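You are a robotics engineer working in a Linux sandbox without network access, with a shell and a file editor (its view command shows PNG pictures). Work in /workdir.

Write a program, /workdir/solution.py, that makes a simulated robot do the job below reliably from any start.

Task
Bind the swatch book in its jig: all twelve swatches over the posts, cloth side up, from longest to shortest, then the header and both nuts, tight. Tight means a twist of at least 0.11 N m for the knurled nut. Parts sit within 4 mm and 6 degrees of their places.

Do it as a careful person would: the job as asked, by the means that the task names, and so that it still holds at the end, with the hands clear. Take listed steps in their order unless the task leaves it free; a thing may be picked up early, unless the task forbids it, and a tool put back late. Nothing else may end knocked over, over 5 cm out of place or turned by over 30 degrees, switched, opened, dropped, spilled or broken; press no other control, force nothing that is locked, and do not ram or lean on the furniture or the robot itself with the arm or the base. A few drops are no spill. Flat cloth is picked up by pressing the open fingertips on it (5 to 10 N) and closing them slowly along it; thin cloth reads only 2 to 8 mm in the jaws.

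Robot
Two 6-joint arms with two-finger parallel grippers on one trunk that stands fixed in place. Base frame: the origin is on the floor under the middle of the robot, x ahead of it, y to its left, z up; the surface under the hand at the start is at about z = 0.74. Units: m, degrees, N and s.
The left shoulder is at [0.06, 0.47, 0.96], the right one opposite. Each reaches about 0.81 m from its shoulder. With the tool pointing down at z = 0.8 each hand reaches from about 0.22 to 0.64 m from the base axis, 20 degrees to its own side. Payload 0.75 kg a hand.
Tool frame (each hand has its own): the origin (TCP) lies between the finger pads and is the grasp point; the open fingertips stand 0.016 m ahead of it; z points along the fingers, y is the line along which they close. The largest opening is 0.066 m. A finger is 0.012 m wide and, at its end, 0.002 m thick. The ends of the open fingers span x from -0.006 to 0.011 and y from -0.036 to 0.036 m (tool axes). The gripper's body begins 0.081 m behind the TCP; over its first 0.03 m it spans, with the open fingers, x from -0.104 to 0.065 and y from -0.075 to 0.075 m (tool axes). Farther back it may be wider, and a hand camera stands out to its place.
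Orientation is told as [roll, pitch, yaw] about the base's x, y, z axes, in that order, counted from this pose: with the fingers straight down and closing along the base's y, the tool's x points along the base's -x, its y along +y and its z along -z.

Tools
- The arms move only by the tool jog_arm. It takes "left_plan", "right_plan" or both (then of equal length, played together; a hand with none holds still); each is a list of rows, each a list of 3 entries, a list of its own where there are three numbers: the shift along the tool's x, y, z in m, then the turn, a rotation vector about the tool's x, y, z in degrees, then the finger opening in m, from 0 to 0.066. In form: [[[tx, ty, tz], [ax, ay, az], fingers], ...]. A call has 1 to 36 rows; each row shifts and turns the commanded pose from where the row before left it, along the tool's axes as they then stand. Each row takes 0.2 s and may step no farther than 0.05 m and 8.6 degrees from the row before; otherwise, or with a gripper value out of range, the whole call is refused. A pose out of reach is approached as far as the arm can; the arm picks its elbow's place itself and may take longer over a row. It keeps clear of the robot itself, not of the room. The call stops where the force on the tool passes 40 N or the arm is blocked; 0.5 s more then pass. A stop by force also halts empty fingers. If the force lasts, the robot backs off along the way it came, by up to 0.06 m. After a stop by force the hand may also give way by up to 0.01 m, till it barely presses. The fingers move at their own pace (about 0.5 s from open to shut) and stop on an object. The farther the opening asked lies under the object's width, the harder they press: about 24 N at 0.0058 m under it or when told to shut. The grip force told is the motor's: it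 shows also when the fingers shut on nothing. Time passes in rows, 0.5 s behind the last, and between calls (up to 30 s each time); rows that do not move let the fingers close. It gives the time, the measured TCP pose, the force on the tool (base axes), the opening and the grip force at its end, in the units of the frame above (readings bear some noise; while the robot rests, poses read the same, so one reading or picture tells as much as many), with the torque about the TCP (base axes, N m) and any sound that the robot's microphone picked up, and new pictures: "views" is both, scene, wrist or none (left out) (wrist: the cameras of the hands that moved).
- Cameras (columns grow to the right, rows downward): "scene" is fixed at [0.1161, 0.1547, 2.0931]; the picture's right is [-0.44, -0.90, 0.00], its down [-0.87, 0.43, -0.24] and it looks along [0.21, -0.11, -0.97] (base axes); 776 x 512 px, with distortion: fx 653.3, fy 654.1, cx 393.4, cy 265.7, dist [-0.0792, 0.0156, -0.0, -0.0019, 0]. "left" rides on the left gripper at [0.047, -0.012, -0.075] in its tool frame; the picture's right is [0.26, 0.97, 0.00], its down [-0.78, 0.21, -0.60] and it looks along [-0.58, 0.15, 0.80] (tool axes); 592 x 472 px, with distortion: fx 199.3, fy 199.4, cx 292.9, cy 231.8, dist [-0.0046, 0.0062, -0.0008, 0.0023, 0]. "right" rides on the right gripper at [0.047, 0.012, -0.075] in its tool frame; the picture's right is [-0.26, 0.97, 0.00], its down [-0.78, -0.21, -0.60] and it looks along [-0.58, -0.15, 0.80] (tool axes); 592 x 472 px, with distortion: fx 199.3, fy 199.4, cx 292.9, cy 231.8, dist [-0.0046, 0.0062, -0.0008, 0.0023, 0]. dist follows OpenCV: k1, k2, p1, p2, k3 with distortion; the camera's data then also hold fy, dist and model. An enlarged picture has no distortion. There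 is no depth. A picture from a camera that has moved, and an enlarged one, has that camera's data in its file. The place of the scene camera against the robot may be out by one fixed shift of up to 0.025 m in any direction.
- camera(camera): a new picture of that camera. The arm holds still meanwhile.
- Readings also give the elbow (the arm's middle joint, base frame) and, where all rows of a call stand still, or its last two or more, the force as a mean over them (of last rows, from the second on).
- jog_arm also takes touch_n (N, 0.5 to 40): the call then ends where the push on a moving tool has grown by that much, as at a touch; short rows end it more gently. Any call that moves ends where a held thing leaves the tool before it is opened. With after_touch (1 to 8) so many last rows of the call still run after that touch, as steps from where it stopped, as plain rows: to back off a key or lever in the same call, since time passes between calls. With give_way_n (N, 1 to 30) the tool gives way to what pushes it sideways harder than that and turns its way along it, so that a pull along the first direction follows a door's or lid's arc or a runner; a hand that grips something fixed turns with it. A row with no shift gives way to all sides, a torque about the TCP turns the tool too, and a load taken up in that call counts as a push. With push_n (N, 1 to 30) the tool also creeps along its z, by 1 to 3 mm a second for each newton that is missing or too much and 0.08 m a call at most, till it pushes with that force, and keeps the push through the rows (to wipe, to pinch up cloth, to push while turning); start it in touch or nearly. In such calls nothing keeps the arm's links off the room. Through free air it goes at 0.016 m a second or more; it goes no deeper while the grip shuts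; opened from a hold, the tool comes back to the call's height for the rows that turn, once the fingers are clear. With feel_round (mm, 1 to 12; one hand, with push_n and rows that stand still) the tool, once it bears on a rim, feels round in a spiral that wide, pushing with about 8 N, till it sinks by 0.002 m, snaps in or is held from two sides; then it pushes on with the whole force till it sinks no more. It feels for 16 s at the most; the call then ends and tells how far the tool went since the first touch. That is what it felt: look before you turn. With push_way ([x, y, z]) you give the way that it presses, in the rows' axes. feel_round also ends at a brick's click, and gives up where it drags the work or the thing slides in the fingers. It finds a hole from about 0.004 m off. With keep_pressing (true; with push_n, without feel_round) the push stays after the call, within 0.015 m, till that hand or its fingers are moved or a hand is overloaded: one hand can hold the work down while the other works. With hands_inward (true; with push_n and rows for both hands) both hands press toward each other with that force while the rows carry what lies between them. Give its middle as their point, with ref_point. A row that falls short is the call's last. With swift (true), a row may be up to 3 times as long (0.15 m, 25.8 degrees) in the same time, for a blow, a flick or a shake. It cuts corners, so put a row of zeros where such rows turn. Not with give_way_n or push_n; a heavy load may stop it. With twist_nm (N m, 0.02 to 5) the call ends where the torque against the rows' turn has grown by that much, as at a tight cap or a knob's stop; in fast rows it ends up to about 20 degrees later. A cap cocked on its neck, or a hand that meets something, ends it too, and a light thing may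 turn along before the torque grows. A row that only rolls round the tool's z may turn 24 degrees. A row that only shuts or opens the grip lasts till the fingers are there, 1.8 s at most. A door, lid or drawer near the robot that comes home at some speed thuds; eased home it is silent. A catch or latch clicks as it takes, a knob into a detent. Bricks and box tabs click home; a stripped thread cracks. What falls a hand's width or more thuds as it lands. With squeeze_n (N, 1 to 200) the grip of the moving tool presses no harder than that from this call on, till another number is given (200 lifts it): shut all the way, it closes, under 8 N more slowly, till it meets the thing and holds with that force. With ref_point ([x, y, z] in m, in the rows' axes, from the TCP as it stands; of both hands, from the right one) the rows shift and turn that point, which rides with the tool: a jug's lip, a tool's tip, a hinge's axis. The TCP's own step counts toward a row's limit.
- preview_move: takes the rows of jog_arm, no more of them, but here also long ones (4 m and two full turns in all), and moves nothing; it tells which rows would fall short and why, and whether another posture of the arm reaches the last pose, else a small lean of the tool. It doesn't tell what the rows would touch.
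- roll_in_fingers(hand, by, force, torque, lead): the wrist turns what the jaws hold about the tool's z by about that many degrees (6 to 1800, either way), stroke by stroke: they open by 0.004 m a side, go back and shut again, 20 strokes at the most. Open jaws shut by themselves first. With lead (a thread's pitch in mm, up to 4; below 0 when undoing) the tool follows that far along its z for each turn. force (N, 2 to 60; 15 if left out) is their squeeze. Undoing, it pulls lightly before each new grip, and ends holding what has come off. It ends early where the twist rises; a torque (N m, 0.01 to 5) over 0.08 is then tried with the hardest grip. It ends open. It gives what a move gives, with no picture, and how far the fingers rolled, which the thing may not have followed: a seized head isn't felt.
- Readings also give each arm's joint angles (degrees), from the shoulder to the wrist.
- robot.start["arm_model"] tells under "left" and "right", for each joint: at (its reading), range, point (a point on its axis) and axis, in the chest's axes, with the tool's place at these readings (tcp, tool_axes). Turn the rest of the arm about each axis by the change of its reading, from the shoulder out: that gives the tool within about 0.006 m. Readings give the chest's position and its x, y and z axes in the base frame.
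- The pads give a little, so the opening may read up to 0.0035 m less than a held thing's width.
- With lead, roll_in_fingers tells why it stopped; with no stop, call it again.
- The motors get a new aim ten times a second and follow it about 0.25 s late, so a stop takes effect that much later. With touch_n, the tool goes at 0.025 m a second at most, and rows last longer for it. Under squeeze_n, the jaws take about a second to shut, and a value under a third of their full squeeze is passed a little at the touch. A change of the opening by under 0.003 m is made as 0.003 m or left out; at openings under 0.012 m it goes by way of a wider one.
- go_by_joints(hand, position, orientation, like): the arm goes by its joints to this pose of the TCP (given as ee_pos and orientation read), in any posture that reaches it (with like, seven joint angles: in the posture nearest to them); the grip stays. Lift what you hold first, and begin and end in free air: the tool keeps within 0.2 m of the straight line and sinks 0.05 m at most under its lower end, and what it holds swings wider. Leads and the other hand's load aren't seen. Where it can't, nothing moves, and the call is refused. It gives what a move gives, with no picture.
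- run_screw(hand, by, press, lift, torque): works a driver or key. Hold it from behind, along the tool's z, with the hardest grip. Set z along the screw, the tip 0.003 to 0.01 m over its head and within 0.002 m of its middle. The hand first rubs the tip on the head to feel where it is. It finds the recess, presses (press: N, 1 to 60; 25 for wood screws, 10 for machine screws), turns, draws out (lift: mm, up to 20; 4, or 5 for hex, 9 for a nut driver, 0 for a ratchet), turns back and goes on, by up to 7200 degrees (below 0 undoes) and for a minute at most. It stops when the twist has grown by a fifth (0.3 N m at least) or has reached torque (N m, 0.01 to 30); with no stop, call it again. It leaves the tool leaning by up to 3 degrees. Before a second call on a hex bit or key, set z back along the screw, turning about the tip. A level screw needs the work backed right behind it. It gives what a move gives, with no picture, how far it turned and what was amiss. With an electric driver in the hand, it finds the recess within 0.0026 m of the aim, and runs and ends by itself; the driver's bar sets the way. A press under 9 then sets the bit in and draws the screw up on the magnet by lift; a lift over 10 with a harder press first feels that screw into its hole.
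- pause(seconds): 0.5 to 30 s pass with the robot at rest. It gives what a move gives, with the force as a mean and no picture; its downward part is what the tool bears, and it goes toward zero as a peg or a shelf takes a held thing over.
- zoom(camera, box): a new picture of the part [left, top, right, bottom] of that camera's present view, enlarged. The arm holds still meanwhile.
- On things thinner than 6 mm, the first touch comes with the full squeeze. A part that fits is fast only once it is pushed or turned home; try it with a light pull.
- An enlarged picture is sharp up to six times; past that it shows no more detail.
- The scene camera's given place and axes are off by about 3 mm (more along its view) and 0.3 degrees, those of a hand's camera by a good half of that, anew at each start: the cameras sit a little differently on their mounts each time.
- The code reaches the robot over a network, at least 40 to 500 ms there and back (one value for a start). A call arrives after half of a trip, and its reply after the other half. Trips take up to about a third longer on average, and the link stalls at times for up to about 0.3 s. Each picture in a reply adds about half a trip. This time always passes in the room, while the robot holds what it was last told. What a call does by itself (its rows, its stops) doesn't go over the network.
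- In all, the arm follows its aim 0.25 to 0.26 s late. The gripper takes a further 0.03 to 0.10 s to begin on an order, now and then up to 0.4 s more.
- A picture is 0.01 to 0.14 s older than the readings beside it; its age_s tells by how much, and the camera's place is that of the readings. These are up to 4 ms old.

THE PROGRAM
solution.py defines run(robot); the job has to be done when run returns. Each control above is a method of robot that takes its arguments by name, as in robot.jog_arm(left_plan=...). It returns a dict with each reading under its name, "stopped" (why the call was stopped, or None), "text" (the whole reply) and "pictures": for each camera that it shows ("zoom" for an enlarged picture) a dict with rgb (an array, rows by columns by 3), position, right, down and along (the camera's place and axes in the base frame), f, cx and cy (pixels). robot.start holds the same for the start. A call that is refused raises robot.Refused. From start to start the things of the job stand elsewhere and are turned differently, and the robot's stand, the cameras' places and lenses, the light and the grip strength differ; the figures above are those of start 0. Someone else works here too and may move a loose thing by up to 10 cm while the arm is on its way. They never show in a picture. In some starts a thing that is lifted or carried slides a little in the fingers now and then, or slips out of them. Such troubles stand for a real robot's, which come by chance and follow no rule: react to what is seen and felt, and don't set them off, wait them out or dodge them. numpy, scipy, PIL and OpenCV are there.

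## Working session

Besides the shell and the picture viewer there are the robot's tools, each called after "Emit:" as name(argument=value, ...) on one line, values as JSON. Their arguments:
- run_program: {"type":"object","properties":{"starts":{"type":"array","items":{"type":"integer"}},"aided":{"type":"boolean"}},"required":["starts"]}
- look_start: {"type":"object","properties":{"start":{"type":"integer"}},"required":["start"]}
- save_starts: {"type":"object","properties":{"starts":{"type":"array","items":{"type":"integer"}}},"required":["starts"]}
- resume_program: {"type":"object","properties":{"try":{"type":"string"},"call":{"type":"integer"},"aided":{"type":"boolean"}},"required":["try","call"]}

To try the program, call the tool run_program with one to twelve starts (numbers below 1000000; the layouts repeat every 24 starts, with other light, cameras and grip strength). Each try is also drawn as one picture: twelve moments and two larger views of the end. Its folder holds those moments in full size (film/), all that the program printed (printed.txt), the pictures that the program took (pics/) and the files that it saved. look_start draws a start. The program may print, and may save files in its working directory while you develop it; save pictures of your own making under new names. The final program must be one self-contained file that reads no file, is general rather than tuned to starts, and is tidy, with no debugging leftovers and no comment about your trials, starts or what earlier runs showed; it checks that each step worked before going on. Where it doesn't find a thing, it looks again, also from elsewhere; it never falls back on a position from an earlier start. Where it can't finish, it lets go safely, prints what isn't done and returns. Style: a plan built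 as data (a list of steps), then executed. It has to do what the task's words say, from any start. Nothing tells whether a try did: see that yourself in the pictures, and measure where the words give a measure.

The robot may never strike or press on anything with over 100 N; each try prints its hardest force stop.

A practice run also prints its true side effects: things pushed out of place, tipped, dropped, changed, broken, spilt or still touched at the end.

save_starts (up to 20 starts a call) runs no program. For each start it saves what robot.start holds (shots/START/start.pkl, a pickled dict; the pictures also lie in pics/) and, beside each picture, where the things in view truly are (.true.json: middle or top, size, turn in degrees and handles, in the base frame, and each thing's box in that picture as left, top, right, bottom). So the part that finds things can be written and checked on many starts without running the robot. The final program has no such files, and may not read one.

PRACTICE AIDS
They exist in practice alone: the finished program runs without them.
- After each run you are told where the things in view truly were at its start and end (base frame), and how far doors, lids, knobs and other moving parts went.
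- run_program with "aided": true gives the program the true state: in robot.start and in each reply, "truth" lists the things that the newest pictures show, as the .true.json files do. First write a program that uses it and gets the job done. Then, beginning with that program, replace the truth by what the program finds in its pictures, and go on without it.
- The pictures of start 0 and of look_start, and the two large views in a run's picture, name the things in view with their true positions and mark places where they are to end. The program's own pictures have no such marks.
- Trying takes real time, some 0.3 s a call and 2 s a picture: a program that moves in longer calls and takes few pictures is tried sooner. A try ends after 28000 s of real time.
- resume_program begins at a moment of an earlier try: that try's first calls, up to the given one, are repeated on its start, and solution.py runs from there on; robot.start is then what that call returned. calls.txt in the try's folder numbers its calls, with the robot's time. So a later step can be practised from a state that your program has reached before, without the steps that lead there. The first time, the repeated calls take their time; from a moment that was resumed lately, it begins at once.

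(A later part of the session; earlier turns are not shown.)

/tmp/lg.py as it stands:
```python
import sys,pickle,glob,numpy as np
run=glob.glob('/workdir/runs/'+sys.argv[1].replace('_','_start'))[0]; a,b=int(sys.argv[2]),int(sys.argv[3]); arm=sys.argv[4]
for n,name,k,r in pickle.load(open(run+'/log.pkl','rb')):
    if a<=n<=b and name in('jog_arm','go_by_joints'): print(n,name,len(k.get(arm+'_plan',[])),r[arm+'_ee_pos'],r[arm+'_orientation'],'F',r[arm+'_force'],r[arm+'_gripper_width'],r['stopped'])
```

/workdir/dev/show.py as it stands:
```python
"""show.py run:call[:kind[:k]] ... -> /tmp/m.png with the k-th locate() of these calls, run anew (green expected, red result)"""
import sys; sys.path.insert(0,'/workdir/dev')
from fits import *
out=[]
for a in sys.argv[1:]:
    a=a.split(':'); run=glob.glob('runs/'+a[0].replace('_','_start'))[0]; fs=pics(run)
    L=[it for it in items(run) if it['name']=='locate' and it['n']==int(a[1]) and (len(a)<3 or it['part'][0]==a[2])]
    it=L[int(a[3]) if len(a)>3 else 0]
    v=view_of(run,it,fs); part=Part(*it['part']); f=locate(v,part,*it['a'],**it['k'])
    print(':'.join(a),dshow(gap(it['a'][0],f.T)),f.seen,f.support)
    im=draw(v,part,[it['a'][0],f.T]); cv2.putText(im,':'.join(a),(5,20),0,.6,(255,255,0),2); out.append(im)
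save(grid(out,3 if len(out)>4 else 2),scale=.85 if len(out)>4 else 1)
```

```bash
cd /workdir; python3 dev/show.py 041_226:56 041_226:58 041_226:60 041_226:72 041_250:56 041_250:58; grep -n "==\|!!!!\|moved" runs/041_start250/notes.txt | cut -c1-200 | sed -n '/header over/,$p' | head -70
```

```text
041_226:56 [-1.   0.6  0.3] [ 0.5  0.2 -0. ] [0.17 0.29] [1.   0.88]
041_226:58 [0. 0. 0.] [-0.  0.  0.] [0. 0.] [0. 0.]
041_226:60 [-0.6  1.  -0.1] [-0.  0. -0.] [0.54 0.  ] [0. 0.]
041_226:72 [-2.8 -0.2 -0. ] [-0.2 -0.  -0. ] [0.04 0.5 ] [0.   0.93]
041_250:56 [-1.2 -0.6  0.4] [-0.2  0.2  0. ] [0.62 0.61] [1.   0.41]
041_250:58 [ 2.8 -0.4 -2.7] [-0.3  0.1 -0. ] [0.42 0.46] [1.   0.54]
681:545 t744 ==== STEP put the header over the posts 0
682:545 t744 == LEG the header left cost 2.0 lean 25 [362.6 452.  750.4] yaw -75.4 tilt [0. 0.] 
722:551 t756 !!!! Stopped('stopped in row 1 (left hand): the force on the tool passed its limit at 40 N (the readings are from after the stop); the commanded pose is now the measured one')
723:563 t765   moved the left nut True [630.  169.1 756. ] yaw -0.0 tilt [ 0. -0.]
724:563 t765 ==== STEP put the header over the posts 1
726:565 t774 == LEG the header left cost 2.0 lean 25 [362.4 451.9 750.4] yaw -75.1 tilt [-0.  0.] 
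803:585 t804 ==== STEP screw the left nut down 0
804:585 t804 == LEG the left nut left cost 0.5 lean 33 [630.  169.1 756. ] yaw -0.0 tilt [ 0. -0.] 
816:587 t809 == LEG the left nut left cost 0.1 lean 90 [637.1 172.8 748.3] yaw -133.8 tilt [39.7 41.3] STOP [568. 168. 748.] yaw -90.0 tilt [-0.  57.3]
839:595 t818 !!!! Trouble('the left nut is not to be seen in the fingers')
861:615 t840 ==== STEP screw the left nut down 1
862:615 t840 == LEG the left nut left cost 0.1 lean 90 [638.  170.1 748.8] yaw -134.1 tilt [39.9 41.1] STOP [568. 168. 748.] yaw -90.0 tilt [-0.  57.3]
885:623 t855 !!!! Trouble('the left nut is not to be seen in the fingers')
901:640 t874   moved the left nut True [632.3 165.4 756. ] yaw -0.0 tilt [-0.  0.]
902:640 t874 ==== STEP screw the left nut down 2
903:640 t874 == LEG the left nut left cost 0.5 lean 33 [632.3 165.4 756. ] yaw -0.0 tilt [-0.  0.] 
915:642 t884 == LEG the left nut left cost 0.1 lean 90 [638.  169.7 748.5] yaw -133.2 tilt [39.2 41.8] STOP [568. 168. 748.] yaw -90.0 tilt [-0.  57.3]
929:651 t895 !!!! Stopped('stopped in row 4 (left hand): the held thing left the tool; the commanded pose is now the measured one')
930:663 t904   moved the left nut True [634.5 164.8 756. ] yaw 0.0 tilt [ 0. -0.]
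931:663 t904 ==== STEP screw the left nut down 3
932:663 t904 == LEG the left nut left cost 0.5 lean 33 [634.5 164.8 756. ] yaw 0.0 tilt [ 0. -0.] 
1250:721 t1030 !!!! Trouble('the left nut did not go onto its post')
1271:741 t1052 ==== STEP screw the left nut down 4
1272:741 t1052 == LEG the left nut left cost 0.5 lean 33 [640.1 165.8 758.6] yaw 0.0 tilt [ 0. -0.] 
1283:748 t1067 !!!! Trouble('the left nut is not in the fingers')
1284:758 t1075   moved the left nut True [671.6 143.7 756. ] yaw 0.0 tilt [ 0. -0.]
1285:758 t1075 ==== STEP tighten the left nut 0
1286:758 t1075 == LEG the left nut left cost 0.9 lean 36 [671.6 143.7 756. ] yaw 0.0 tilt [ 0. -0.] 
1386:780 t1121 !!!! Trouble('the left nut is not to be seen in the fingers')
1410:799 t1142 ==== STEP tighten the left nut 1
1411:799 t1142 == LEG the left nut left cost 0.8 lean 36 [671.2 144.4 755.7] yaw 0.0 tilt [ 0. -0.] 
1766:863 t1275 !!!! Trouble('the left nut did not go onto its post')
1789:881 t1294 ==== STEP tighten the left nut 2
1790:881 t1294 == LEG the left nut left cost 0.5 lean 33 [648.8 156.5 759.5] yaw 0.0 tilt [ 0. -0.] 
1972:943 t1415 !!!! Trouble('the left nut did not go onto its post')
1991:961 t1435 ==== STEP tighten the left nut 3
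1992:961 t1435 == LEG the left nut left cost 0.5 lean 33 [651.2 157.4 759. ] yaw 0.0 tilt [ 0. -0.] 
2291:1024 t1562 !!!! Trouble('the left nut did not go onto its post')
2314:1042 t1582 ==== STEP tighten the left nut 4
2315:1042 t1582 == LEG the left nut left cost 0.5 lean 33 [644.9 159.7 756.8] yaw 0.0 tilt [ 0. -0.] 
2626:1103 t1708 !!!! Trouble('the left nut did not go onto its post')
2647:1123 t1730 ==== STEP screw the right nut down 0
2648:1123 t1730 == LEG the right nut right cost 3.1 lean 45 [ 728.3 -181.9  756. ] yaw 0.0 tilt [-0.  0.] STOP [ 360. -140.  756.] yaw 90.0 tilt [0. 0.]
2664:1141 t1760 == LEG the right nut left cost 1.4 lean 39 [ 360.8 -140.1  756.2] yaw 90.0 tilt [0. 0.] 
2842:1315 t2042 ==== STEP tighten the right nut 0
2900:1369 t2101 ==== STEP retighten the left nut 0
2901:1369 t2101 == LEG the left nut left cost 0.5 lean 33 [642.9 161.4 758.6] yaw 0.0 tilt [ 0. -0.] 
3008:1428 t2208 !!!! Trouble('the left nut did not go onto its post')
3016:1448 t2227 ==== STEP retighten the left nut 1
3017:1448 t2227 == LEG the left nut left cost 0.5 lean 33 [646.4 160.4 759.2] yaw 0.0 tilt [ 0. -0.] 
3028:1455 t2243 !!!! Trouble('the left nut is not in the fingers')
3029:1465 t2251   moved the left nut True [684.3 139.4 756. ] yaw 0.0 tilt [ 0. -0.]
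3030:1465 t2251 ==== STEP retighten the left nut 2
3031:1465 t2251 == LEG the left nut left cost 1.2 lean 36 [684.3 139.4 756. ] yaw 0.0 tilt [ 0. -0.] 
3301:1542 t2379 !!!! Trouble('the post for the left nut is not to be seen')
3317:1565 t2410 ==== STEP retighten the left nut 3
3318:1565 t2410 == LEG the left nut left cost 1.1 lean 36 [678.2 140.4 754.9] yaw 0.0 tilt [ 0. -0.] 
3380:1587 t2441 !!!! Trouble('the joints do not allow a move')
3382:1597 t2449 ==== STEP retighten the left nut 4
3395:1603 t2460 !!!! Trouble('the left nut is not on its post')
3396:1613 t2468   moved the left nut True [714.2  86.4 756. ] yaw 0.0 tilt [0. 0.]
3397:1613 t2468 ==== STEP retighten the right nut 0
3438:1651 t2515 ==== STEP check the book 0
3439:1659 t2521 ==== STEP take the hands clear 0
```

View /tmp/m.png

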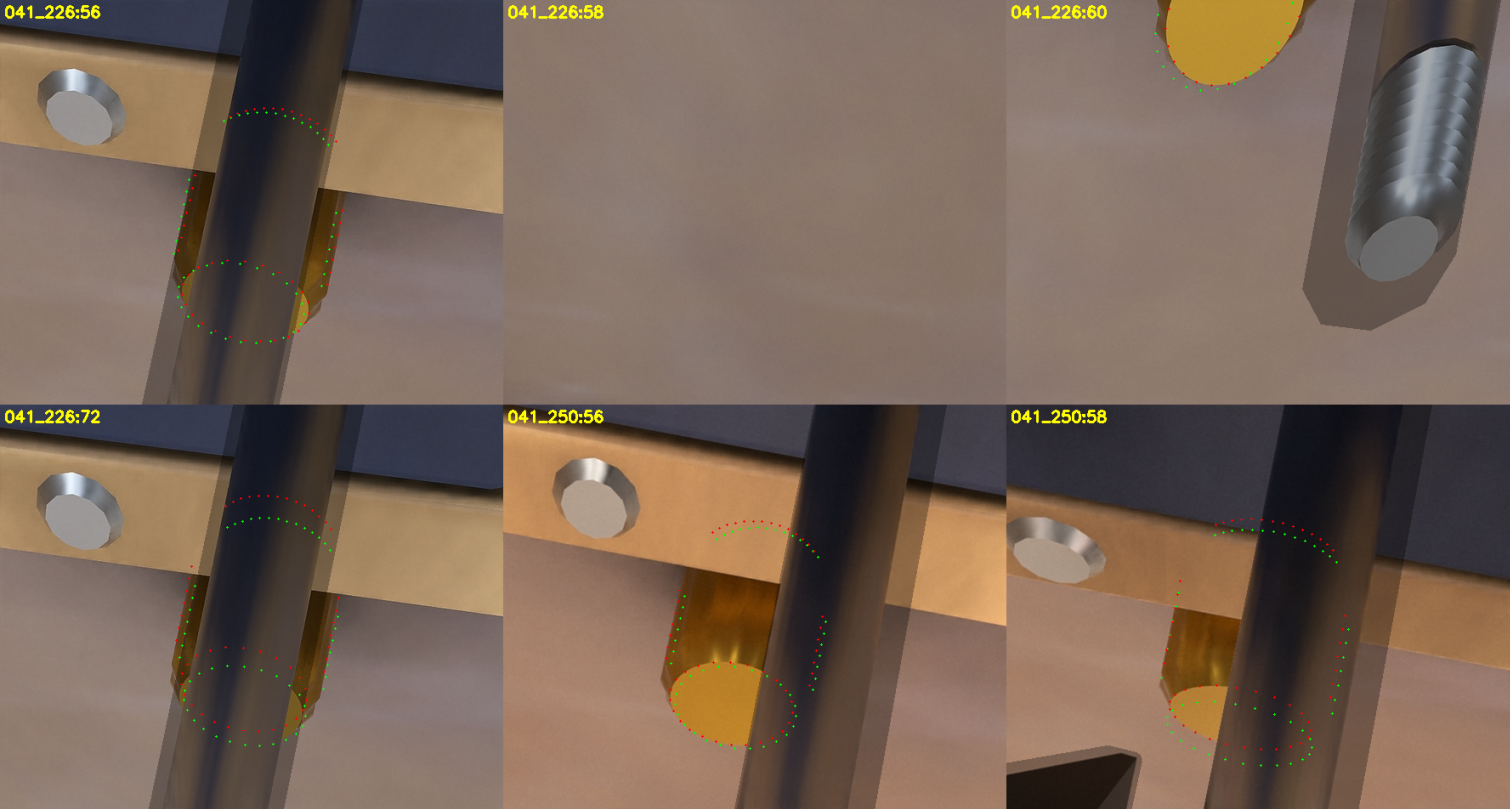

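```bash
cd /workdir; sed -n '804,960p' runs/041_start250/notes.txt | grep -v "    fit the left nut 0\.[0-4]" | cut -c1-170; python3 dev/show.py 041_250:587 041_250:589 041_250:591 041_250:595 041_250:665 041_250:667 2>&1 | tail -7
```

```text
585 t804 == LEG the left nut left cost 0.5 lean 33 [630.  169.1 756. ] yaw -0.0 tilt [ 0. -0.] 
587 t809     fit the left nut 0.52 [-2.6 -4.3 -1.4] [18.9 -0.2  0. ] [1. 1.] [0.58 0.46]
587 t809     fit the left nut 0.98 [ 0.4  0.4 -0. ] [16.2  0.3  0. ] [1. 1.] [1.   0.96]
587 t809   refit the left nut [ 7.1  3.7 -7.6] [ -99.8  -42.6 -100.3]
587 t809   end -0.27 [ 9. 15. 26.] [48. 50. 56.] True
587 t809 == LEG the left nut left cost 0.1 lean 90 [637.1 172.8 748.3] yaw -133.8 tilt [39.7 41.3] STOP [568. 168. 748.] yaw -90.0 tilt [-0.  57.3]
589 t813     fit the left nut 1.00 [ 0.3 -0.2 -0.2] [-0.8 -0.5 -0. ] [1. 1.] [1. 1.]
589 t813   refit the left nut [ 0.3 -0.2 -0.2] [-0.8 -0.5 -0. ]
589 t813   end -0.11 [56. 70. 77.] [57. 64. 73.] False
591 t815     fit the left nut 0.98 [ 0.3 -0.6  0.3] [1.3 0.9 0. ] [1. 1.] [1.   0.96]
591 t815   refit the left nut [ 0.3 -0.6  0.3] [1.3 0.9 0. ]
591 t815   end -0.11 [25. 31. 42.] [44. 57. 59.] True
592 t816   down 0.0 [2.4 1.2 0.6] {}
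593 t817   grip 15.4 21.0 [1.8 1.1 0.1]
595 t818     fit the left nut 0.62 [ 0.6 -0.2 -0. ] [ 0.1  0.7 -0. ] [0.  0.5] [0. 1.]
595 t818     fit the left nut 0.58 [1.9 5.5 0.7] [ 0.2  0.1 -0. ] [0.   0.54] [0.   0.87]
595 t818     fit the left nut 0.62 [ 0.9  0.2 -0. ] [ 0.   0.7 -0. ] [0.  0.5] [0. 1.]
595 t818     fit the left nut 0.58 [1.3 6.1 0. ] [ 0.3  0.2 -0. ] [0.  0.5] [0.   0.93]
595 t818     fit the left nut 0.62 [ 0.2 -0.6 -0. ] [ 0.2  0.7 -0. ] [0.  0.5] [0. 1.]
595 t818     fit the left nut 0.58 [2.3 4.8 0.7] [ 0.2  0.  -0. ] [0.   0.54] [0.   0.87]
595 t818     fit the left nut 0.62 [ 1.1  0.7 -0. ] [-0.1  0.7 -0. ] [0.  0.5] [0. 1.]
595 t818     fit the left nut 0.58 [0.8 6.5 0.7] [ 0.2  0.1 -0. ] [0.   0.54] [0.   0.87]
595 t818     fit the left nut 0.62 [-0.2 -1.  -0. ] [ 0.3  0.7 -0. ] [0.  0.5] [0. 1.]
595 t818     fit the left nut 0.58 [2.6 4.2 0. ] [ 0.3  0.1 -0. ] [0.  0.5] [0.   0.93]
595 t818     fit the left nut 0.62 [ 1.3  1.4 -0. ] [-0.2  0.7 -0. ] [0.  0.5] [0. 1.]
595 t818     fit the left nut 0.58 [-0.   7.1  0.7] [ 0.2  0.1 -0. ] [0.   0.54] [0.   0.87]
595 t818     fit the left nut 0.62 [-0.7 -1.3  0. ] [ 0.4  0.6 -0. ] [0.  0.5] [0. 1.]
595 t818     fit the left nut 0.58 [2.9 3.3 0. ] [ 0.3  0.  -0. ] [0.  0.5] [0.   0.93]
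595 t818 !!!! Trouble('the left nut is not to be seen in the fingers')
597 t822     fit the left nut 0.71 [ 0.5 -0.1  0.3] [0.  0.6 0. ] [0.   0.57] [0. 1.]
597 t822     fit the left nut 0.58 [1.9 5.5 0.7] [ 0.2  0.1 -0. ] [0.   0.54] [0.   0.87]
597 t822     fit the left nut 0.62 [0.6 0.5 0. ] [ 0.   0.4 -0. ] [0.  0.5] [0. 1.]
597 t822     fit the left nut 0.58 [1.4 6.1 0.7] [ 0.2  0.1 -0. ] [0.   0.54] [0.   0.87]
597 t822     fit the left nut 0.62 [-0.2 -0.1 -0. ] [ 0.  -0.1 -0. ] [0.  0.5] [0. 1.]
597 t822     fit the left nut 0.76 [ 6.  -1.1  0.3] [-0.   0.5  0. ] [0.   0.61] [0. 1.]
597 t822     fit the left nut 0.62 [ 0.5  1.  -0. ] [ 0.1 -0.1 -0. ] [0.  0.5] [0. 1.]
597 t822     fit the left nut 0.62 [0.8 6.6 0.7] [ 0.3 -0.  -0. ] [0.   0.57] [0.   0.88]
597 t822     fit the left nut 0.80 [-0.3 -0.8  0.3] [ 0.1  0.3 -0. ] [0.   0.64] [0. 1.]
597 t822     fit the left nut 0.58 [2.7 4.2 0.7] [ 0.2  0.  -0. ] [0.   0.54] [0.   0.87]
597 t822     fit the left nut 0.62 [ 0.7  1.6 -0. ] [ 0.1 -0.1 -0. ] [0.  0.5] [0. 1.]
597 t822     fit the left nut 0.58 [-0.   7.1  0.7] [ 0.1  0.2 -0. ] [0.   0.54] [0.   0.87]
597 t822     fit the left nut 0.62 [-1.  -0.7 -0. ] [-0.  -0.1 -0. ] [0.  0.5] [0. 1.]
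597 t822     fit the left nut 0.62 [3.  3.2 0.6] [0.7 0.1 0. ] [0.   0.61] [0.   0.82]
597 t822   inspect [ 0.4 -0.   0.3] [ 0.1  0.3 16. ] at [636.1 174.4 769.4] yaw -133.1 tilt [39.3 41.7] depth 8.3
598 t825    settle 0 [ 0.7 -3.8  0.5] 0.2
599 t826    settle 1 [ 0.7 -4.3  1.7] 0.2
600 t827    settle 2 [ 0.6 -3.6  1.4] 0.1
605 t832     fit the left nut 1.00 [-0.1  3.2 -1.4] [-0.8 -0.3  0. ] [1. 1.] [1. 1.]
605 t832   refit the left nut [-0.1  3.2 -1.4] [-0.8 -0.3  0. ]
605 t832   end -0.10 [ 81.  92. 104.] [61. 71. 89.] False
615 t840 ==== STEP screw the left nut down 1
615 t840 == LEG the left nut left cost 0.1 lean 90 [638.  170.1 748.8] yaw -134.1 tilt [39.9 41.1] STOP [568. 168. 748.] yaw -90.0 tilt [-0.  57.3]
617 t850     fit the left nut 0.98 [ 0.  -0.   0.2] [1.6 0.7 0. ] [1. 1.] [1.   0.96]
617 t850   refit the left nut [ 0.  -0.   0.2] [1.6 0.7 0. ]
617 t850   end -0.08 [45. 50. 60.] [59. 63. 66.] False
619 t851     fit the left nut 1.00 [ 0.8 -1.1 -0.4] [-1.1 -0.2  0. ] [1. 1.] [1. 1.]
619 t851   refit the left nut [ 0.8 -1.1 -0.4] [-1.1 -0.2  0. ]
619 t851   end -0.12 [64. 74. 87.] [48. 55. 81.] False
620 t853   down 0.0 [ 1.3 -0.5 -1.3] {}
621 t854   grip 15.4 19.3 [ 0.9 -0.6 -2.5]
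623 t855     fit the left nut 0.62 [0.  1.2 0. ] [ 0.3  0.6 -0. ] [0.  0.5] [0. 1.]
623 t855     fit the left nut 0.58 [1.9 6.5 0. ] [ 0.5 -0.1 -0. ] [0.  0.5] [0.   0.93]
623 t855     fit the left nut 0.62 [0.2 2.  0. ] [ 0.2  0.7 -0. ] [0.  0.5] [0. 1.]
623 t855     fit the left nut 0.62 [5.8 3.1 0. ] [ 0.2  0.2 -0. ] [0.  0.5] [0. 1.]
623 t855     fit the left nut 0.62 [-0.2  0.6  0. ] [ 0.4  0.6 -0. ] [0.  0.5] [0. 1.]
623 t855     fit the left nut 0.58 [2.4 5.5 0. ] [ 0.5 -0.1 -0. ] [0.  0.5] [0.   0.93]
623 t855     fit the left nut 0.62 [0.2 2.7 0. ] [ 0.2  0.7 -0. ] [0.  0.5] [0. 1.]
623 t855     fit the left nut 0.58 [0.6 8.2 0. ] [ 0.5  0.1 -0. ] [0.  0.5] [0.   0.93]
623 t855     fit the left nut 0.62 [-0.5 -0.1  0. ] [ 0.4  0.5 -0. ] [0.  0.5] [0. 1.]
623 t855     fit the left nut 0.58 [2.7 4.5 0. ] [ 0.4 -0.2 -0. ] [0.  0.5] [0.   0.93]
623 t855     fit the left nut 0.62 [0.1 3.6 0. ] [ 0.   0.7 -0. ] [0.  0.5] [0. 1.]
623 t855     fit the left nut 0.62 [5.4 6.3 0. ] [-0.   0.5 -0. ] [0.  0.5] [0. 1.]
623 t855     fit the left nut 0.62 [-1.1 -0.8 -0. ] [0.4 0.4 0. ] [0.  0.5] [0. 1.]
623 t855     fit the left nut 0.58 [2.9 3.1 0. ] [ 0.3 -0.3 -0. ] [0.  0.5] [0.   0.93]
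623 t855 !!!! Trouble('the left nut is not to be seen in the fingers')
625 t858     fit the left nut 0.62 [-0.1  1.4  0. ] [ 0.3  0.4 -0. ] [0.  0.5] [0. 1.]
625 t858     fit the left nut 0.58 [1.9 6.5 0. ] [ 0.5 -0.1 -0. ] [0.  0.5] [0.   0.93]
625 t858     fit the left nut 0.62 [-4.5  6.4  0. ] [ 0.6  0.3 -0. ] [0.  0.5] [0. 1.]
625 t858     fit the left nut 0.62 [5.8 3.1 0. ] [ 0.1  0.1 -0. ] [0.  0.5] [0. 1.]
625 t858     fit the left nut 0.62 [-0.3  0.7  0. ] [ 0.3  0.3 -0. ] [0.  0.5] [0. 1.]
625 t858     fit the left nut 0.58 [2.4 5.5 0. ] [ 0.4 -0.1 -0. ] [0.  0.5] [0.   0.93]
625 t858     fit the left nut 0.62 [0.  2.8 0. ] [ 0.2  0.5 -0. ] [0.  0.5] [0. 1.]
625 t858     fit the left nut 0.62 [5.6 4.6 0. ] [ 0.1  0.2 -0. ] [0.  0.5] [0. 1.]
625 t858     fit the left nut 0.62 [-0.6  0.1  0. ] [ 0.3  0.3 -0. ] [0.  0.5] [0. 1.]
625 t858     fit the left nut 0.58 [2.7 4.5 0. ] [ 0.4 -0.2 -0. ] [0.  0.5] [0.   0.93]
625 t858     fit the left nut 0.62 [-0.1  3.7  0. ] [ 0.2  0.5 -0. ] [0.  0.5] [0. 1.]
625 t858     fit the left nut 0.62 [5.1 6.4 0. ] [ 0.1  0.2 -0. ] [0.  0.5] [0. 1.]
625 t858     fit the left nut 0.62 [-1.1 -0.6  0. ] [ 0.3  0.2 -0. ] [0.  0.5] [0. 1.]
625 t858     fit the left nut 0.58 [2.9 3.1 0. ] [ 0.3 -0.3 -0. ] [0.  0.5] [0.   0.93]
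627 t863    settle 0 [-1.4  0.1 -1.9] 0.0
640 t874   moved the left nut True [632.3 165.4 756. ] yaw -0.0 tilt [-0.  0.]
640 t874 ==== STEP screw the left nut down 2
640 t874 == LEG the left nut left cost 0.5 lean 33 [632.3 165.4 756. ] yaw -0.0 tilt [-0.  0.] 
642 t884     fit the left nut 0.54 [ 0.6 -0.4 -0.4] [-0.4  1.4 -0. ] [1. 1.] [0.54 0.54]
642 t884     fit the left nut 0.96 [ 0.6 -0.8 -0.9] [16.8  0.4  0. ] [1. 1.] [1.   0.93]
642 t884   refit the left nut [ 5.7  4.2 -7.4] [-99.3 -43.  -99.9]
642 t884   end -0.26 [13. 23. 28.] [50. 52. 58.] True
642 t884 == LEG the left nut left cost 0.1 lean 90 [638.  169.7 748.5] yaw -133.2 tilt [39.2 41.8] STOP [568. 168. 748.] yaw -90.0 tilt [-0.  57.3]
644 t888     fit the left nut 1.00 [ 0.3 -0.4 -0.1] [-0.7 -0.2 -0. ] [1. 1.] [1. 1.]
644 t888   refit the left nut [ 0.3 -0.4 -0.1] [-0.7 -0.2 -0. ]
644 t888   end -0.11 [47. 62. 73.] [59. 66. 70.] False
646 t890     fit the left nut 0.98 [-0.6 -0.1  0.1] [0.8 0.6 0. ] [1. 1.] [1.   0.96]
646 t890   refit the left nut [-0.6 -0.1  0.1] [0.8 0.6 0. ]
646 t890   end -0.11 [29. 35. 44.] [57. 61. 64.] True
647 t891   down 0.0 [ 0.3 -0.3 -0.2] {}
648 t892   grip 15.6 18.9 [ 0.5 -0.8  0.2]
650 t893     fit the left nut 0.62 [1.1 0.3 0. ] [-0.4  1.   0. ] [0.  0.5] [0. 1.]
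650 t893     fit the left nut 0.80 [7.2 0.3 0.2] [-0.5  0.8 -0. ] [0.   0.68] [0.   0.95]
650 t893     fit the left nut 0.62 [1.4 0.8 0. ] [-0.5  1.   0. ] [0.  0.5] [0. 1.]
650 t893     fit the left nut 0.89 [7.4 1.6 0.3] [-0.7  0.9  0. ] [0.   0.71] [0. 1.]
650 t893   inspect [1.2 0.2 0.3] [-0.6  1.  -8. ] at [636.9 169.6 780.4] yaw -133.9 tilt [39.7 41.3] depth 8.4
651 t895 !!!! Stopped('stopped in row 4 (left hand): the held thing left the tool; the commanded pose is now the measured one')
663 t904   moved the left nut True [634.5 164.8 756. ] yaw 0.0 tilt [ 0. -0.]
663 t904 ==== STEP screw the left nut down 3
663 t904 == LEG the left nut left cost 0.5 lean 33 [634.5 164.8 756. ] yaw 0.0 tilt [ 0. -0.] 
665 t915     fit the left nut 0.95 [-3.2  1.2  2.9] [-0.4 -1.6 -0. ] [1. 1.] [1.   0.89]
665 t915   refit the left nut [-3.2  1.2  2.9] [-0.4 -1.6 -0. ]
667 t916     fit the left nut 0.84 [ 3.2 -1.2 -3.3] [-2.4 -2.  -0. ] [1. 1.] [0.71 0.96]
667 t916     fit the left nut 0.75 [ 7.9 -3.1 -6.5] [-0.1 -0.3  0. ] [1. 1.] [1.  0.5]
667 t916     fit the left nut 0.83 [-7.3  1.6  3.6] [ 0.5 -2.8  0. ] [1. 1.] [0.67 1.  ]
667 t916     fit the left nut 0.73 [ 19.3  -7.  -14.1] [ 0.  -0.1  0. ] [1. 1.] [1.   0.46]
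667 t916     fit the left nut 0.71 [-10.    3.3   3.9] [1.8 2.8 0. ] [1. 1.] [0.46 0.96]
667 t916   refit the left nut [ 3.2 -1.2 -3.3] [-2.4 -2.  -0. ]
668 t918   down 3.5 [-1.7 -0.8 -1.5] {}
669 t918   grip 16.0 24.3 [-1.9 -3.  -1.4]
671 t920     fit the left nut 0.83 [ 1.7 -0.   0.7] [ 0.6 -2.1  0. ] [1.  0.5] [0.75 1.  ]
671 t920     fit the left nut 0.83 [ 1.8 -0.   6.7] [ 0.6 -2.2  0. ] [1.  0.5] [0.75 1.  ]
671 t920     fit the left nut 0.78 [3.6 0.2 0.4] [ 0.3  5.3 -0. ] [1.  0.5] [0.67 1.  ]
671 t920     fit the left nut 0.83 [ 4.4 -0.   6.4] [ 0.5  5.7 -0. ] [1.  0.5] [0.75 1.  ]
671 t920     fit the left nut 0.78 [-1.3 -0.   1.9] [-0.3 -1.6 -0. ] [1.  0.5] [0.67 1.  ]
671 t920     fit the left nut 0.58 [ 5.   0.7 -0.8] [-0.8  6.5 -0. ] [0.88 0.5 ] [0.33 1.  ]
671 t920     fit the left nut 0.55 [6.3 1.4 4.8] [-4.8  4.   0. ] [0.83 0.61] [0.35 0.82]
671 t920     fit the left nut 0.54 [-0.6 -2.   0.4] [-1.1 -3.3 -0. ] [0.88 0.68] [0.38 0.74]
671 t920     fit the left nut 0.55 [-1.1 -1.8  5.9] [-0.2 -3.4 -0. ] [0.88 0.71] [0.43 0.7 ]
671 t920     fit the left nut 0.57 [ 3.7  1.7 -0.3] [-5.3  1.5 -0. ] [0.75 0.64] [0.44 0.72]
671 t920     fit the left nut 0.53 [7.2 0.4 0.4] [-0.6 -7.5  0. ] [0.83 0.57] [0.3  0.88]
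671 t920     fit the left nut 0.52 [-0.7 -1.7 -0.5] [-0.2 -9.  -0. ] [0.88 0.71] [0.38 0.7 ]
671 t920     fit the left nut 0.60 [-0.7 -1.3  4.2] [-1.9 -2.4 -0. ] [1.   0.71] [0.5  0.75]
671 t920   inspect [ 1.7 -0.   0.7] [ 0.6 -2.1  0. ] at [634.8 160.4 784.7] yaw -28.5 tilt [-2.   0.7] depth 13.2
674 t925     fit the header 0.95 [ 0.1 -0.1 -0.9] [ 0.  -0.2  0. ] [1.   0.94 1.   0.95] [0.83 0.98 1.   1.  ]
674 t925     fit the left nut 0.83 [ 0.2  0.  -0.2] [0.4 0.4 0. ] [1.  0.5] [0.75 1.  ]
674 t925     fit the left nut 0.83 [0.3 0.1 5.7] [0.4 0.4 0. ] [1.  0.5] [0.75 1.  ]
041_250:587 [ 0.7  0.2 -0.5] [-0.6  0.   0. ] [1. 1.] [0.46 0.43]
041_250:589 [ 0.3 -0.2 -0.2] [-0.8 -0.5 -0. ] [1. 1.] [1. 1.]
041_250:591 [ 0.3 -0.6  0.3] [1.3 0.9 0. ] [1. 1.] [1.   0.96]
041_250:595 [ 0.6 -0.2 -0. ] [ 0.1  0.7 -0. ] [0.  0.5] [0. 1.]
041_250:665 [-3.2  1.2  2.9] [-0.4 -1.6 -0. ] [1. 1.] [1.   0.89]
041_250:667 [ 3.2 -1.2 -3.3] [-2.4 -2.  -0. ] [1. 1.] [0.71 0.96]
```

View /tmp/m.png

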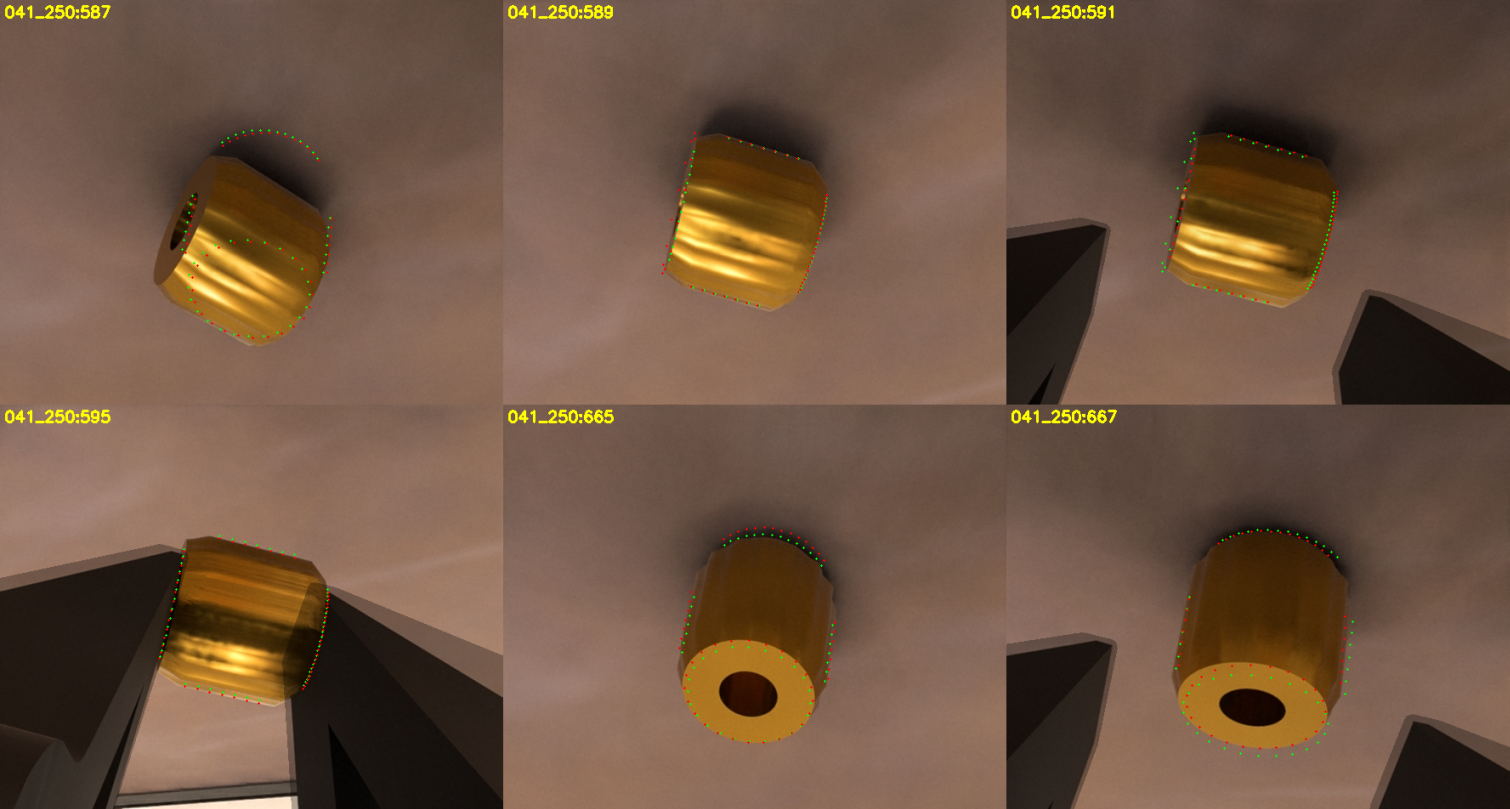

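```bash
cd /workdir; cat src/a_geometry.py | sed -n 1,60p; cat dev/t_drop.py dev/t_resume.py; sed -n 1,70p dev/dbg.py
```

```text
"""Binds the swatch book: twelve swatches over the posts, longest first, then header and nuts.

Lengths are in metres and angles in radians, except where the robot's interface asks for degrees.
A pose is a 4 x 4 matrix. A flat part's frame lies on its top face midway between its holes, with
x toward the holed end; a nut's frame lies on its top; a hand's frame lies between its fingertips.
"""
from contextlib import suppress
from dataclasses import dataclass, replace

import cv2
import numpy as np
from scipy import ndimage
from scipy.optimize import least_squares, linear_sum_assignment, linprog
from scipy.spatial.transform import Rotation

DEG = np.pi / 180
UP = np.array([0.0, 0.0, 1.0])
TABLE = 0.74
RIBS = 0.754

WIDTH = 0.058                 # of swatches and header
HEAD = 0.012                  # from the holes to the end of the part
HOLE_Y = 0.020
SWATCH_LENGTHS = [0.172 - 0.010 * i for i in range(12)]
SWATCH_THICK, SWATCH_HOLE = 0.005, 0.00365
HEADER_LENGTH, HEADER_THICK, HEADER_HOLE, BEVEL = 0.042, 0.010, 0.004, 0.0005
NUT_RADIUS, NUT_CROWN, NUT_FOOT, NUT_HEIGHT = 0.0083, 0.007, 0.0077, 0.016
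FOOT = np.array([0, 0, -NUT_HEIGHT])
BACK_TOP, BACK_LENGTH, BACK_WIDTH = 0.755, 0.188, 0.072
POSTS_AHEAD = 0.076           # of the middle of the book's back
POST_TOP, POST_RADIUS, POST_CROWN, THREAD_LENGTH = 0.833, 0.003, 0.002, 0.010
TIP_ABOVE_HEADER, PITCH = 0.0096, 0.001
OPEN = 0.066


class Trouble(Exception):
    """A step did not work out."""


class Stopped(Trouble):
    """A move ended early."""


# ---------------------------------------------------------------- poses

inv = np.linalg.inv


def unit(v):
    v = np.asarray(v, float)
    return v / np.maximum(np.linalg.norm(v, axis=-1, keepdims=True), 1e-12)


def turn(rotvec):
    return cv2.Rodrigues(np.array(rotvec, float))[0]


def turn_of(R):
    return Rotation.from_matrix(R[:3, :3]).as_rotvec()


import random
class Dropper(Spy):
    left = None; arm = None
    def jog_arm(s, **k):
        call = Spy.__getattr__(s, 'jog_arm'); arm = s.arm
        if s.left is None or arm.held is None or arm.name + '_plan' not in k: s.left = None if arm is None or arm.held is None else s.left; return call(**k)
        rows = k[arm.name + '_plan']
        if s.left >= len(rows): s.left -= len(rows); return call(**k)
        rows = [list(r) for r in rows[:s.left + 2]]
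        for r in rows[s.left:]: r[2] = min(arm.width + 0.009, OPEN)
        s.left = None
        r = dict(call(**{arm.name + '_plan': rows})); r['stopped'] = 'forced drop'
        note('DROP', arm.held.name, mm(r[arm.name + '_ee_pos'])); STATE['drops'] = STATE.get('drops', 0) + 1
        return r
_take, _attempt = take, attempt
DROPPED = []; RNG2 = random.Random(5)
def take(table, leg):
    robot = leg.arm.robot; robot.left = None
    if not _take(table, leg): return False
    if leg.part.kind != 'nut' and DROPPED.count(leg.part) < 1 and RNG.random() < 0.45:
        DROPPED.append(leg.part); robot.arm, robot.left = leg.arm, RNG.randrange(0, 32) + RNG2.choice([0, 0, 0, 12])
    return True
_afresh = Job.start_afresh
def afresh(job):
    _afresh(job)
    tr = job.table.robot.truth or []
    if DROPPED:
        part = DROPPED[-1]
        for t in tr:
            if abs(max(t['size'][:2]) - max(part.length, WIDTH)) < 0.002: note('LIES', t['name'], t['centre'], t['yaw'], t['tilt'], t['foot_top_z'], '| SEEN', None if part.T is None else (mm(apply(part.T, part.middle())), round(heading(part.T) / DEG), round(tilt(part.T) / DEG)))
Job.start_afresh = afresh
def run(robot):
    global RNG
    RNG = random.Random(int(robot.start['pictures']['scene']['rgb'].sum()))
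    robot = Dropper(robot)
    try:
        job = Job(robot)
        for step in [s for s in make_plan(job) if 'nut' not in s.what]:
            if step.what.startswith('put'): freeze(job.arms, job.table)
            ok = attempt(job, step); dump()
            if not ok and step.vital: print('FAILED', step.what); break
        job.upset = False; attempt(job, Step('clear', job.withdraw)); robot.camera(camera='scene')
    finally: dump(); print('calls', STATE['n'], 'time', STATE['t'], 'drops', STATE.get('drops'))

FIRST = 'screw the left nut down'
def run(robot):
    robot = Spy(robot); arms, table = thaw(robot, BLOB)
    job = Job.__new__(Job); job.arms, job.table, job.upset, job.stack_seen = arms, table, False, True
    job.working = min(arms, key=lambda a: np.linalg.norm(a.pose[:2, 3] - table.posts[:2, 3]))
    plan = make_plan(job); plan = plan[[s.what for s in plan].index(FIRST):]
    try:
        for step in plan[:2]:
            ok = attempt(job, step); dump()
            if not ok: print('FAILED', step.what); break
        job.upset = False; attempt(job, Step('clear', job.withdraw)); robot.camera(camera='scene')
    finally: dump(); print('calls', STATE['n'], 'time', STATE['t'])
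# ---- development only
import pickle, traceback
np.set_printoptions(precision=4, suppress=True, linewidth=200)
LOG = []; STATE = {'n': 0, 't': 0, 'pics': 0}; FITS = []
NOTES = []
class Spy:
    def __init__(s, robot):
        s._r = robot; s.start = robot.start; s.Refused = robot.Refused; s.truth = robot.start.get('truth')
    def __getattr__(s, name):
        def call(**k):
            r = getattr(s._r, name)(**k); STATE['n'] += 1; STATE['t'] = r.get('time', STATE['t'])
            LOG.append((STATE['n'], name, k, {a: (b if a != 'pictures' else {c: {x: y for x, y in p.items() if x != 'rgb'} for c, p in b.items()}) for a, b in r.items()}))
            STATE['pics'] += len(r.get('pictures') or {})
            if r.get('truth'): s.truth = r['truth']
            if 'heard' in r.get('text', '') or 'sound' in r.get('text', ''): note('SOUND', [l for l in r['text'].split('\n') if 'heard' in l or 'sound' in l])
            return r
        return call
def note(*a):
    NOTES.append('%d t%.0f ' % (STATE['n'], STATE['t']) + ' '.join(str(x) for x in a))
def dump(**more):
    pickle.dump(LOG, open('log.pkl', 'wb')); open('notes.txt', 'w').write('\n'.join(NOTES) + '\n')
    pickle.dump(FITS, open('fits.pkl', 'wb'))
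    if more: pickle.dump(more, open('more.pkl', 'wb'))
def mm(v): return np.round(np.array(v) * 1000, 1)
def show(T): return '%s yaw %.1f tilt %s' % (mm(T[:3, 3]), heading(T) / DEG, np.round(T[:2, 2] / DEG, 1))
def dshow(d): return '%s %s' % (mm(d[:3]), np.round(np.array(d[3:]) / DEG, 1))
def freeze(arms, table):
    import zlib
    A = [{k: v for k, v in a.__dict__.items() if k not in ('robot', 'reply', 'lens', 'held')} for a in arms]
    B = {k: v for k, v in table.__dict__.items() if k not in ('robot', 'swatches', 'header', 'nuts', 'parts', 'overhead')}
    L = [{k: v for k, v in a.lens.__dict__.items() if k not in ('img',)} for a in arms]
    held = [table.parts.index(a.held) if a.held else None for a in arms]
    open('state_%d.bin' % STATE['n'], 'wb').write(zlib.compress(pickle.dumps((A, B, L, held, [p.__dict__ for p in table.parts]))))
def thaw(robot, blob):
    import zlib, base64
    A, B, L, held, P = pickle.loads(zlib.decompress(base64.b64decode(blob)))
    table = Table(robot); table.__dict__.update(B); arms = []
    for p, d in zip(table.parts, P): p.__dict__.update(d)
    for a, l, h in zip(A, L, held):
        arm = Arm.__new__(Arm); arm.__dict__.update(a); arm.robot = robot
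        arm.lens = View.__new__(View); arm.lens.__dict__.update(l); arm.held = None if h is None else table.parts[h]; arms.append(arm)
    return arms, table

def _record(name):
    import zlib
    inner = globals()[name]
    def wrapped(view, part, *a, **k):
        item = dict(n=STATE['n'], pic=STATE['pics'], name=name, T=view.T.copy(), covered=zlib.compress(view.covered.tobytes()), hand=getattr(view, 'hand', None),
                    part=(part.kind, part.name, part.length, part.thick) if isinstance(part, Part) else part, a=a, k=k)
        r = inner(view, part, *a, **k); item['result'] = r.T if isinstance(r, Fit) else r; FITS.append(item)
        return r
    globals()[name] = wrapped
for _n in ('locate', 'fit_posts'):
    if _n in globals(): _record(_n)

def TRUE_NUT(arm):
    L = [t for t in (getattr(arm.robot, 'truth', None) or []) if t['name'].startswith('knurled')]
    L = sorted(L, key=lambda t: np.hypot(t['centre'][0] - arm.pose[0, 3] - .011, t['centre'][1] - arm.pose[1, 3] - .005))
    return (L[0]['centre'], L[0]['yaw'], L[0]['tilt']) if L else ''
```

```bash
cd /workdir; sed -n '682,726p' runs/041_start250/notes.txt | grep -v "    fit the header 0\.[0-4]" | cut -c1-200; python3 /tmp/lg.py 041_250 546 553 left; grep -n "LEG the header" -A14 runs/039_start139/notes.txt | grep -v "fit the" | cut -c1-200 | head -24; sed -n 60,119p src/a_geometry.py
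```

```text
545 t744 == LEG the header left cost 2.0 lean 25 [362.6 452.  750.4] yaw -75.4 tilt [0. 0.] 
547 t750     fit the header 0.83 [-0.2 -0.2 -0.3] [-0.2 -0.  -0. ] [1. 1. 1. 1.] [1. 1. 1. 0.]
547 t750     fit the header 0.83 [-0.2 -0.2 -0.3] [-0.2 -0.  -0. ] [1. 1. 1. 1.] [1. 1. 1. 0.]
547 t750     fit the header 0.83 [ 6.8  0.9 -7.2] [-0.2 -0.  -0. ] [1. 1. 1. 1.] [1. 1. 1. 0.]
547 t750     fit the header 0.83 [-7.2 -1.3  6.7] [-0.2 -0.  -0. ] [1. 1. 1. 1.] [1. 1. 1. 0.]
547 t750     fit the header 0.83 [-0.3 -0.2  1.4] [ -0.2 -11.   -0. ] [1. 1. 1. 1.] [1. 1. 1. 0.]
547 t750     fit the header 0.81 [ 8.9  1.  -4.9] [ -0.2 -11.   -0. ] [1. 1. 1. 1.] [1.   1.   0.95 0.  ]
547 t750     fit the header 0.83 [-9.5 -1.4  7.8] [ -0.2 -11.   -0. ] [1. 1. 1. 1.] [1. 1. 1. 0.]
547 t750     fit the header 0.83 [-0.4 -0.2 -1.9] [-0.2 11.  -0. ] [1. 1. 1. 1.] [1. 1. 1. 0.]
547 t750     fit the header 0.52 [  6.    1.1 -11.1] [-0.5 10.7 -0.2] [1. 1. 1. 1.] [1.   0.89 0.   0.  ]
547 t750     fit the header 0.83 [-6.9 -1.5  7.5] [-0.2 11.   0. ] [1. 1. 1. 1.] [1. 1. 1. 0.]
547 t750     fit the header 0.83 [-0.2 -0.2 -0.2] [-14.2  -0.    0. ] [1. 1. 1. 1.] [1. 1. 1. 0.]
547 t750     fit the header 0.69 [-7.7  0.5  7.4] [-14.    0.4   0.1] [1. 1. 1. 1.] [0.92 0.7  0.89 0.  ]
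547 t750     fit the header 0.83 [ 7.9  3.1 -7.8] [13.8 -0.1  0. ] [1. 1. 1. 1.] [1. 1. 1. 0.]
547 t750   refit the header [-0.2 -0.2 -0.3] [-0.2 -0.  -0. ]
549 t753     fit the header 0.81 [ 0.  -0.2  0.3] [-0.1 -0.  -0.2] [1. 1. 1. 1.] [1.   0.96 1.   0.  ]
549 t753     fit the header 0.81 [ 0.  -0.2  0.3] [-0.1 -0.  -0.2] [1. 1. 1. 1.] [1.   0.96 1.   0.  ]
549 t753     fit the header 0.81 [ 9.7  1.5 -6.6] [-0.1  0.  -0.2] [1. 1. 1. 1.] [1.   0.96 1.   0.  ]
549 t753     fit the header 0.81 [-9.6 -1.8  7.3] [-0.1 -0.  -0.2] [1. 1. 1. 1.] [1.   0.96 1.   0.  ]
549 t753     fit the header 0.81 [-0.2 -0.2  2.1] [ -0.1 -11.   -0.2] [1. 1. 1. 1.] [1.   0.96 1.   0.  ]
549 t753     fit the header 0.81 [11.9  1.7 -3.7] [ -0.1 -11.   -0.2] [1. 1. 1. 1.] [1.   0.96 1.   0.  ]
549 t753     fit the header 0.81 [-0.1 -0.2 -1.4] [-0.2 11.  -0.2] [1. 1. 1. 1.] [1.   0.96 1.   0.  ]
549 t753     fit the header 0.81 [-9.7 -2.1  8.6] [-0.1 11.  -0.2] [1. 1. 1. 1.] [1.   0.96 1.   0.  ]
549 t753   refit the header [ 0.  -0.2  0.3] [-0.1 -0.  -0.2]
550 t755   down 2.5 [0.3 0.1 3.2] {}
551 t756 !!!! Stopped('stopped in row 1 (left hand): the force on the tool passed its limit at 40 N (the readings are from after the stop); the commanded pose is now the measured one')
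563 t765   moved the left nut True [630.  169.1 756. ] yaw -0.0 tilt [ 0. -0.]
563 t765 ==== STEP put the header over the posts 1
565 t774   stack swatch 12 [-1.5  1.7 -1.4] [-0.  -1.7  0.1] [1. 1. 1. 1. 1.] [0.58 0.94 1.   1.   1.  ]
565 t774 == LEG the header left cost 2.0 lean 25 [362.4 451.9 750.4] yaw -75.1 tilt [-0.  0.] 
546 jog_arm 23 [0.3482, 0.46, 0.7835] [3.0, -21.4, -80.4] F [1.3, 0.2, 3.0] 0.066 None
548 jog_arm 3 [0.3453, 0.4604, 0.7616] [1.9, -22.0, -79.6] F [-4.4, -0.8, 3.6] 0.066 None
550 jog_arm 2 [0.3461, 0.4604, 0.7544] [1.7, -22.4, -79.3] F [-13.3, 2.3, 25.9] 0.066 None
551 jog_arm 1 [0.3468, 0.4606, 0.7548] [1.7, -22.8, -79.0] F [-0.1, -0.2, 2.5] 0.06 stopped in row 1 (left hand): the force on the tool passed its limit at 40 N (the readings are from after the stop); the commanded pose is now the measured one
552 jog_arm 1 [0.3463, 0.4604, 0.7548] [1.6, -22.6, -79.1] F [1.2, 1.5, 2.4] 0.0656 None
553 jog_arm 3 [0.3467, 0.4618, 0.7832] [1.8, -22.2, -79.1] F [3.4, 0.6, -5.9] 0.066 None
565:452 t647 == LEG the header right cost 2.7 lean 20 [252.4  21.8 750. ] yaw -87.7 tilt [0.1 0.1] STOP [249.6  -6.4 750. ] yaw -135.0 tilt [0. 0.]
570-458 t663   down 2.5 [0.7 1.2 3.4] {}
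571-459 t664 !!!! Stopped('stopped in row 1 (right hand): the force on the tool passed its limit at 40 N (the readings are from after the stop); the commanded pose is now the measured one')
572-471 t674 ==== STEP put the header over the posts 1
573-473 t685   stack swatch 12 [-1.2  0.8 -1.1] [ 0.1 -1.1 -0.4] [1. 1. 1. 1. 1.] [0.79 0.91 1.   1.   1.  ]
574:473 t685 == LEG the header right cost 2.0 lean 15 [252.4  23.1 750.3] yaw -87.6 tilt [0.1 0.1] STOP [264.2 -24.5 750. ] yaw -150.0 tilt [0. 0.]
579-479 t700   down 2.5 [-0.5  0.   3.8] {}
580-480 t702   grip 41.1 23.6 [-0.1  1.5  3.6]
582-482 t704   inspect [-0.  -0.5  0.2] [-0.4  0.4 -0. ] at [252.5  24.9 779.9] yaw -87.5 tilt [ 0.6 -0.9] depth 7.9
--
618:490 t717 == LEG the header left cost 0.2 lean 5 [262.4 -24.1 749.2] yaw -149.8 tilt [ 0. -0.] 
--
702:513 t762 == LEG the header right cost 0.3 lean 10 [ 258.2 -120.8  750. ] yaw -143.8 tilt [ 0. -0.] STOP [263.3 -42.3 750. ] yaw -165.0 tilt [0. 0.]
707-519 t777   down 2.5 [-0.3  0.6  2.8] {}
708-520 t778   grip 57.0 23.9 [0.  0.9 2.8]
710-522 t780   inspect [ 0.3 -0.1  0.2] [-0.2 -0.2 -0.1] at [ 259.1 -120.6  780.3] yaw -143.6 tilt [0.6 0. ] depth 8.9
712-524 t783   inspect [-0.  0.  0.] [ 0.2 -0.2  0.1] at [262.4 -44.5 768.4] yaw -164.7 tilt [0.3 0.5] depth 8.9
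713-525 t785    settle 0 [ 0.6 -0.5 -0.5] 0.0
716:530 t790 == LEG the header left cost 0.1 lean 5 [265.1 -44.  750.3] yaw -165.1 tilt [ 0. -0.] 
721-536 t804   down 2.5 [ 1.3 -0.9  2.4] {}
722-537 t806   grip 57.0 23.8 [ 1.2 -0.4  2.4]
724-539 t808   inspect [1.4 0.2 0.4] [-0.3  0.1 -0.2] at [265.7 -45.5 779.3] yaw -165.3 tilt [ 0.3 -0.7] depth 10.1
726-542 t815   inspect [ 0.3  0.1 -4.6] [0.2 3.7 0.1] at [450.3  73.7 827.4] yaw 0.1 tilt [ 3.9 -0.5] depth 6.2
727-542 t815    post score 0.94 fall 32


def frame(R=None, p=(0, 0, 0)):
    T = np.eye(4)
    T[:3, 3] = p
    if R is not None:
        T[:3, :3] = R
    return T


def shift(x=0.0, y=0.0, z=0.0):
    return frame(None, (x, y, z))


def level(x, y, z, yaw=0.0):
    return frame(turn((0, 0, yaw)), (x, y, z))


def apply(T, points):
    return np.asarray(points, float) @ T[:3, :3].T + T[:3, 3]


def nudge(T, d):
    return T @ frame(turn(d[3:6]), d[:3])


def gap(A, B):
    """Shift and turn from pose A to pose B, in A's axes."""
    D = inv(A) @ B
    return np.r_[D[:3, 3], turn_of(D)]


def heading(T):
    return np.arctan2(-T[..., 0, 1], T[..., 1, 1])


def tilt(T):
    return np.arccos(np.clip(T[2, 2], -1, 1))


def levelled(T):
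    return level(*T[:3, 3], heading(T))


def raised(T, z):
    return shift(z=max(z - T[2, 3], 0)) @ T


def wrap(angle):
    return (angle + np.pi) % (2 * np.pi) - np.pi


DOWN = np.diag([-1.0, 1.0, -1.0])


def pointing(lean, yaw=0.0):
    """Hand turn: fingers down, then pointed forward by lean, then turned about the vertical."""
    return frame(turn((0, 0, yaw)) @ turn((0, -lean, 0)) @ DOWN)
```

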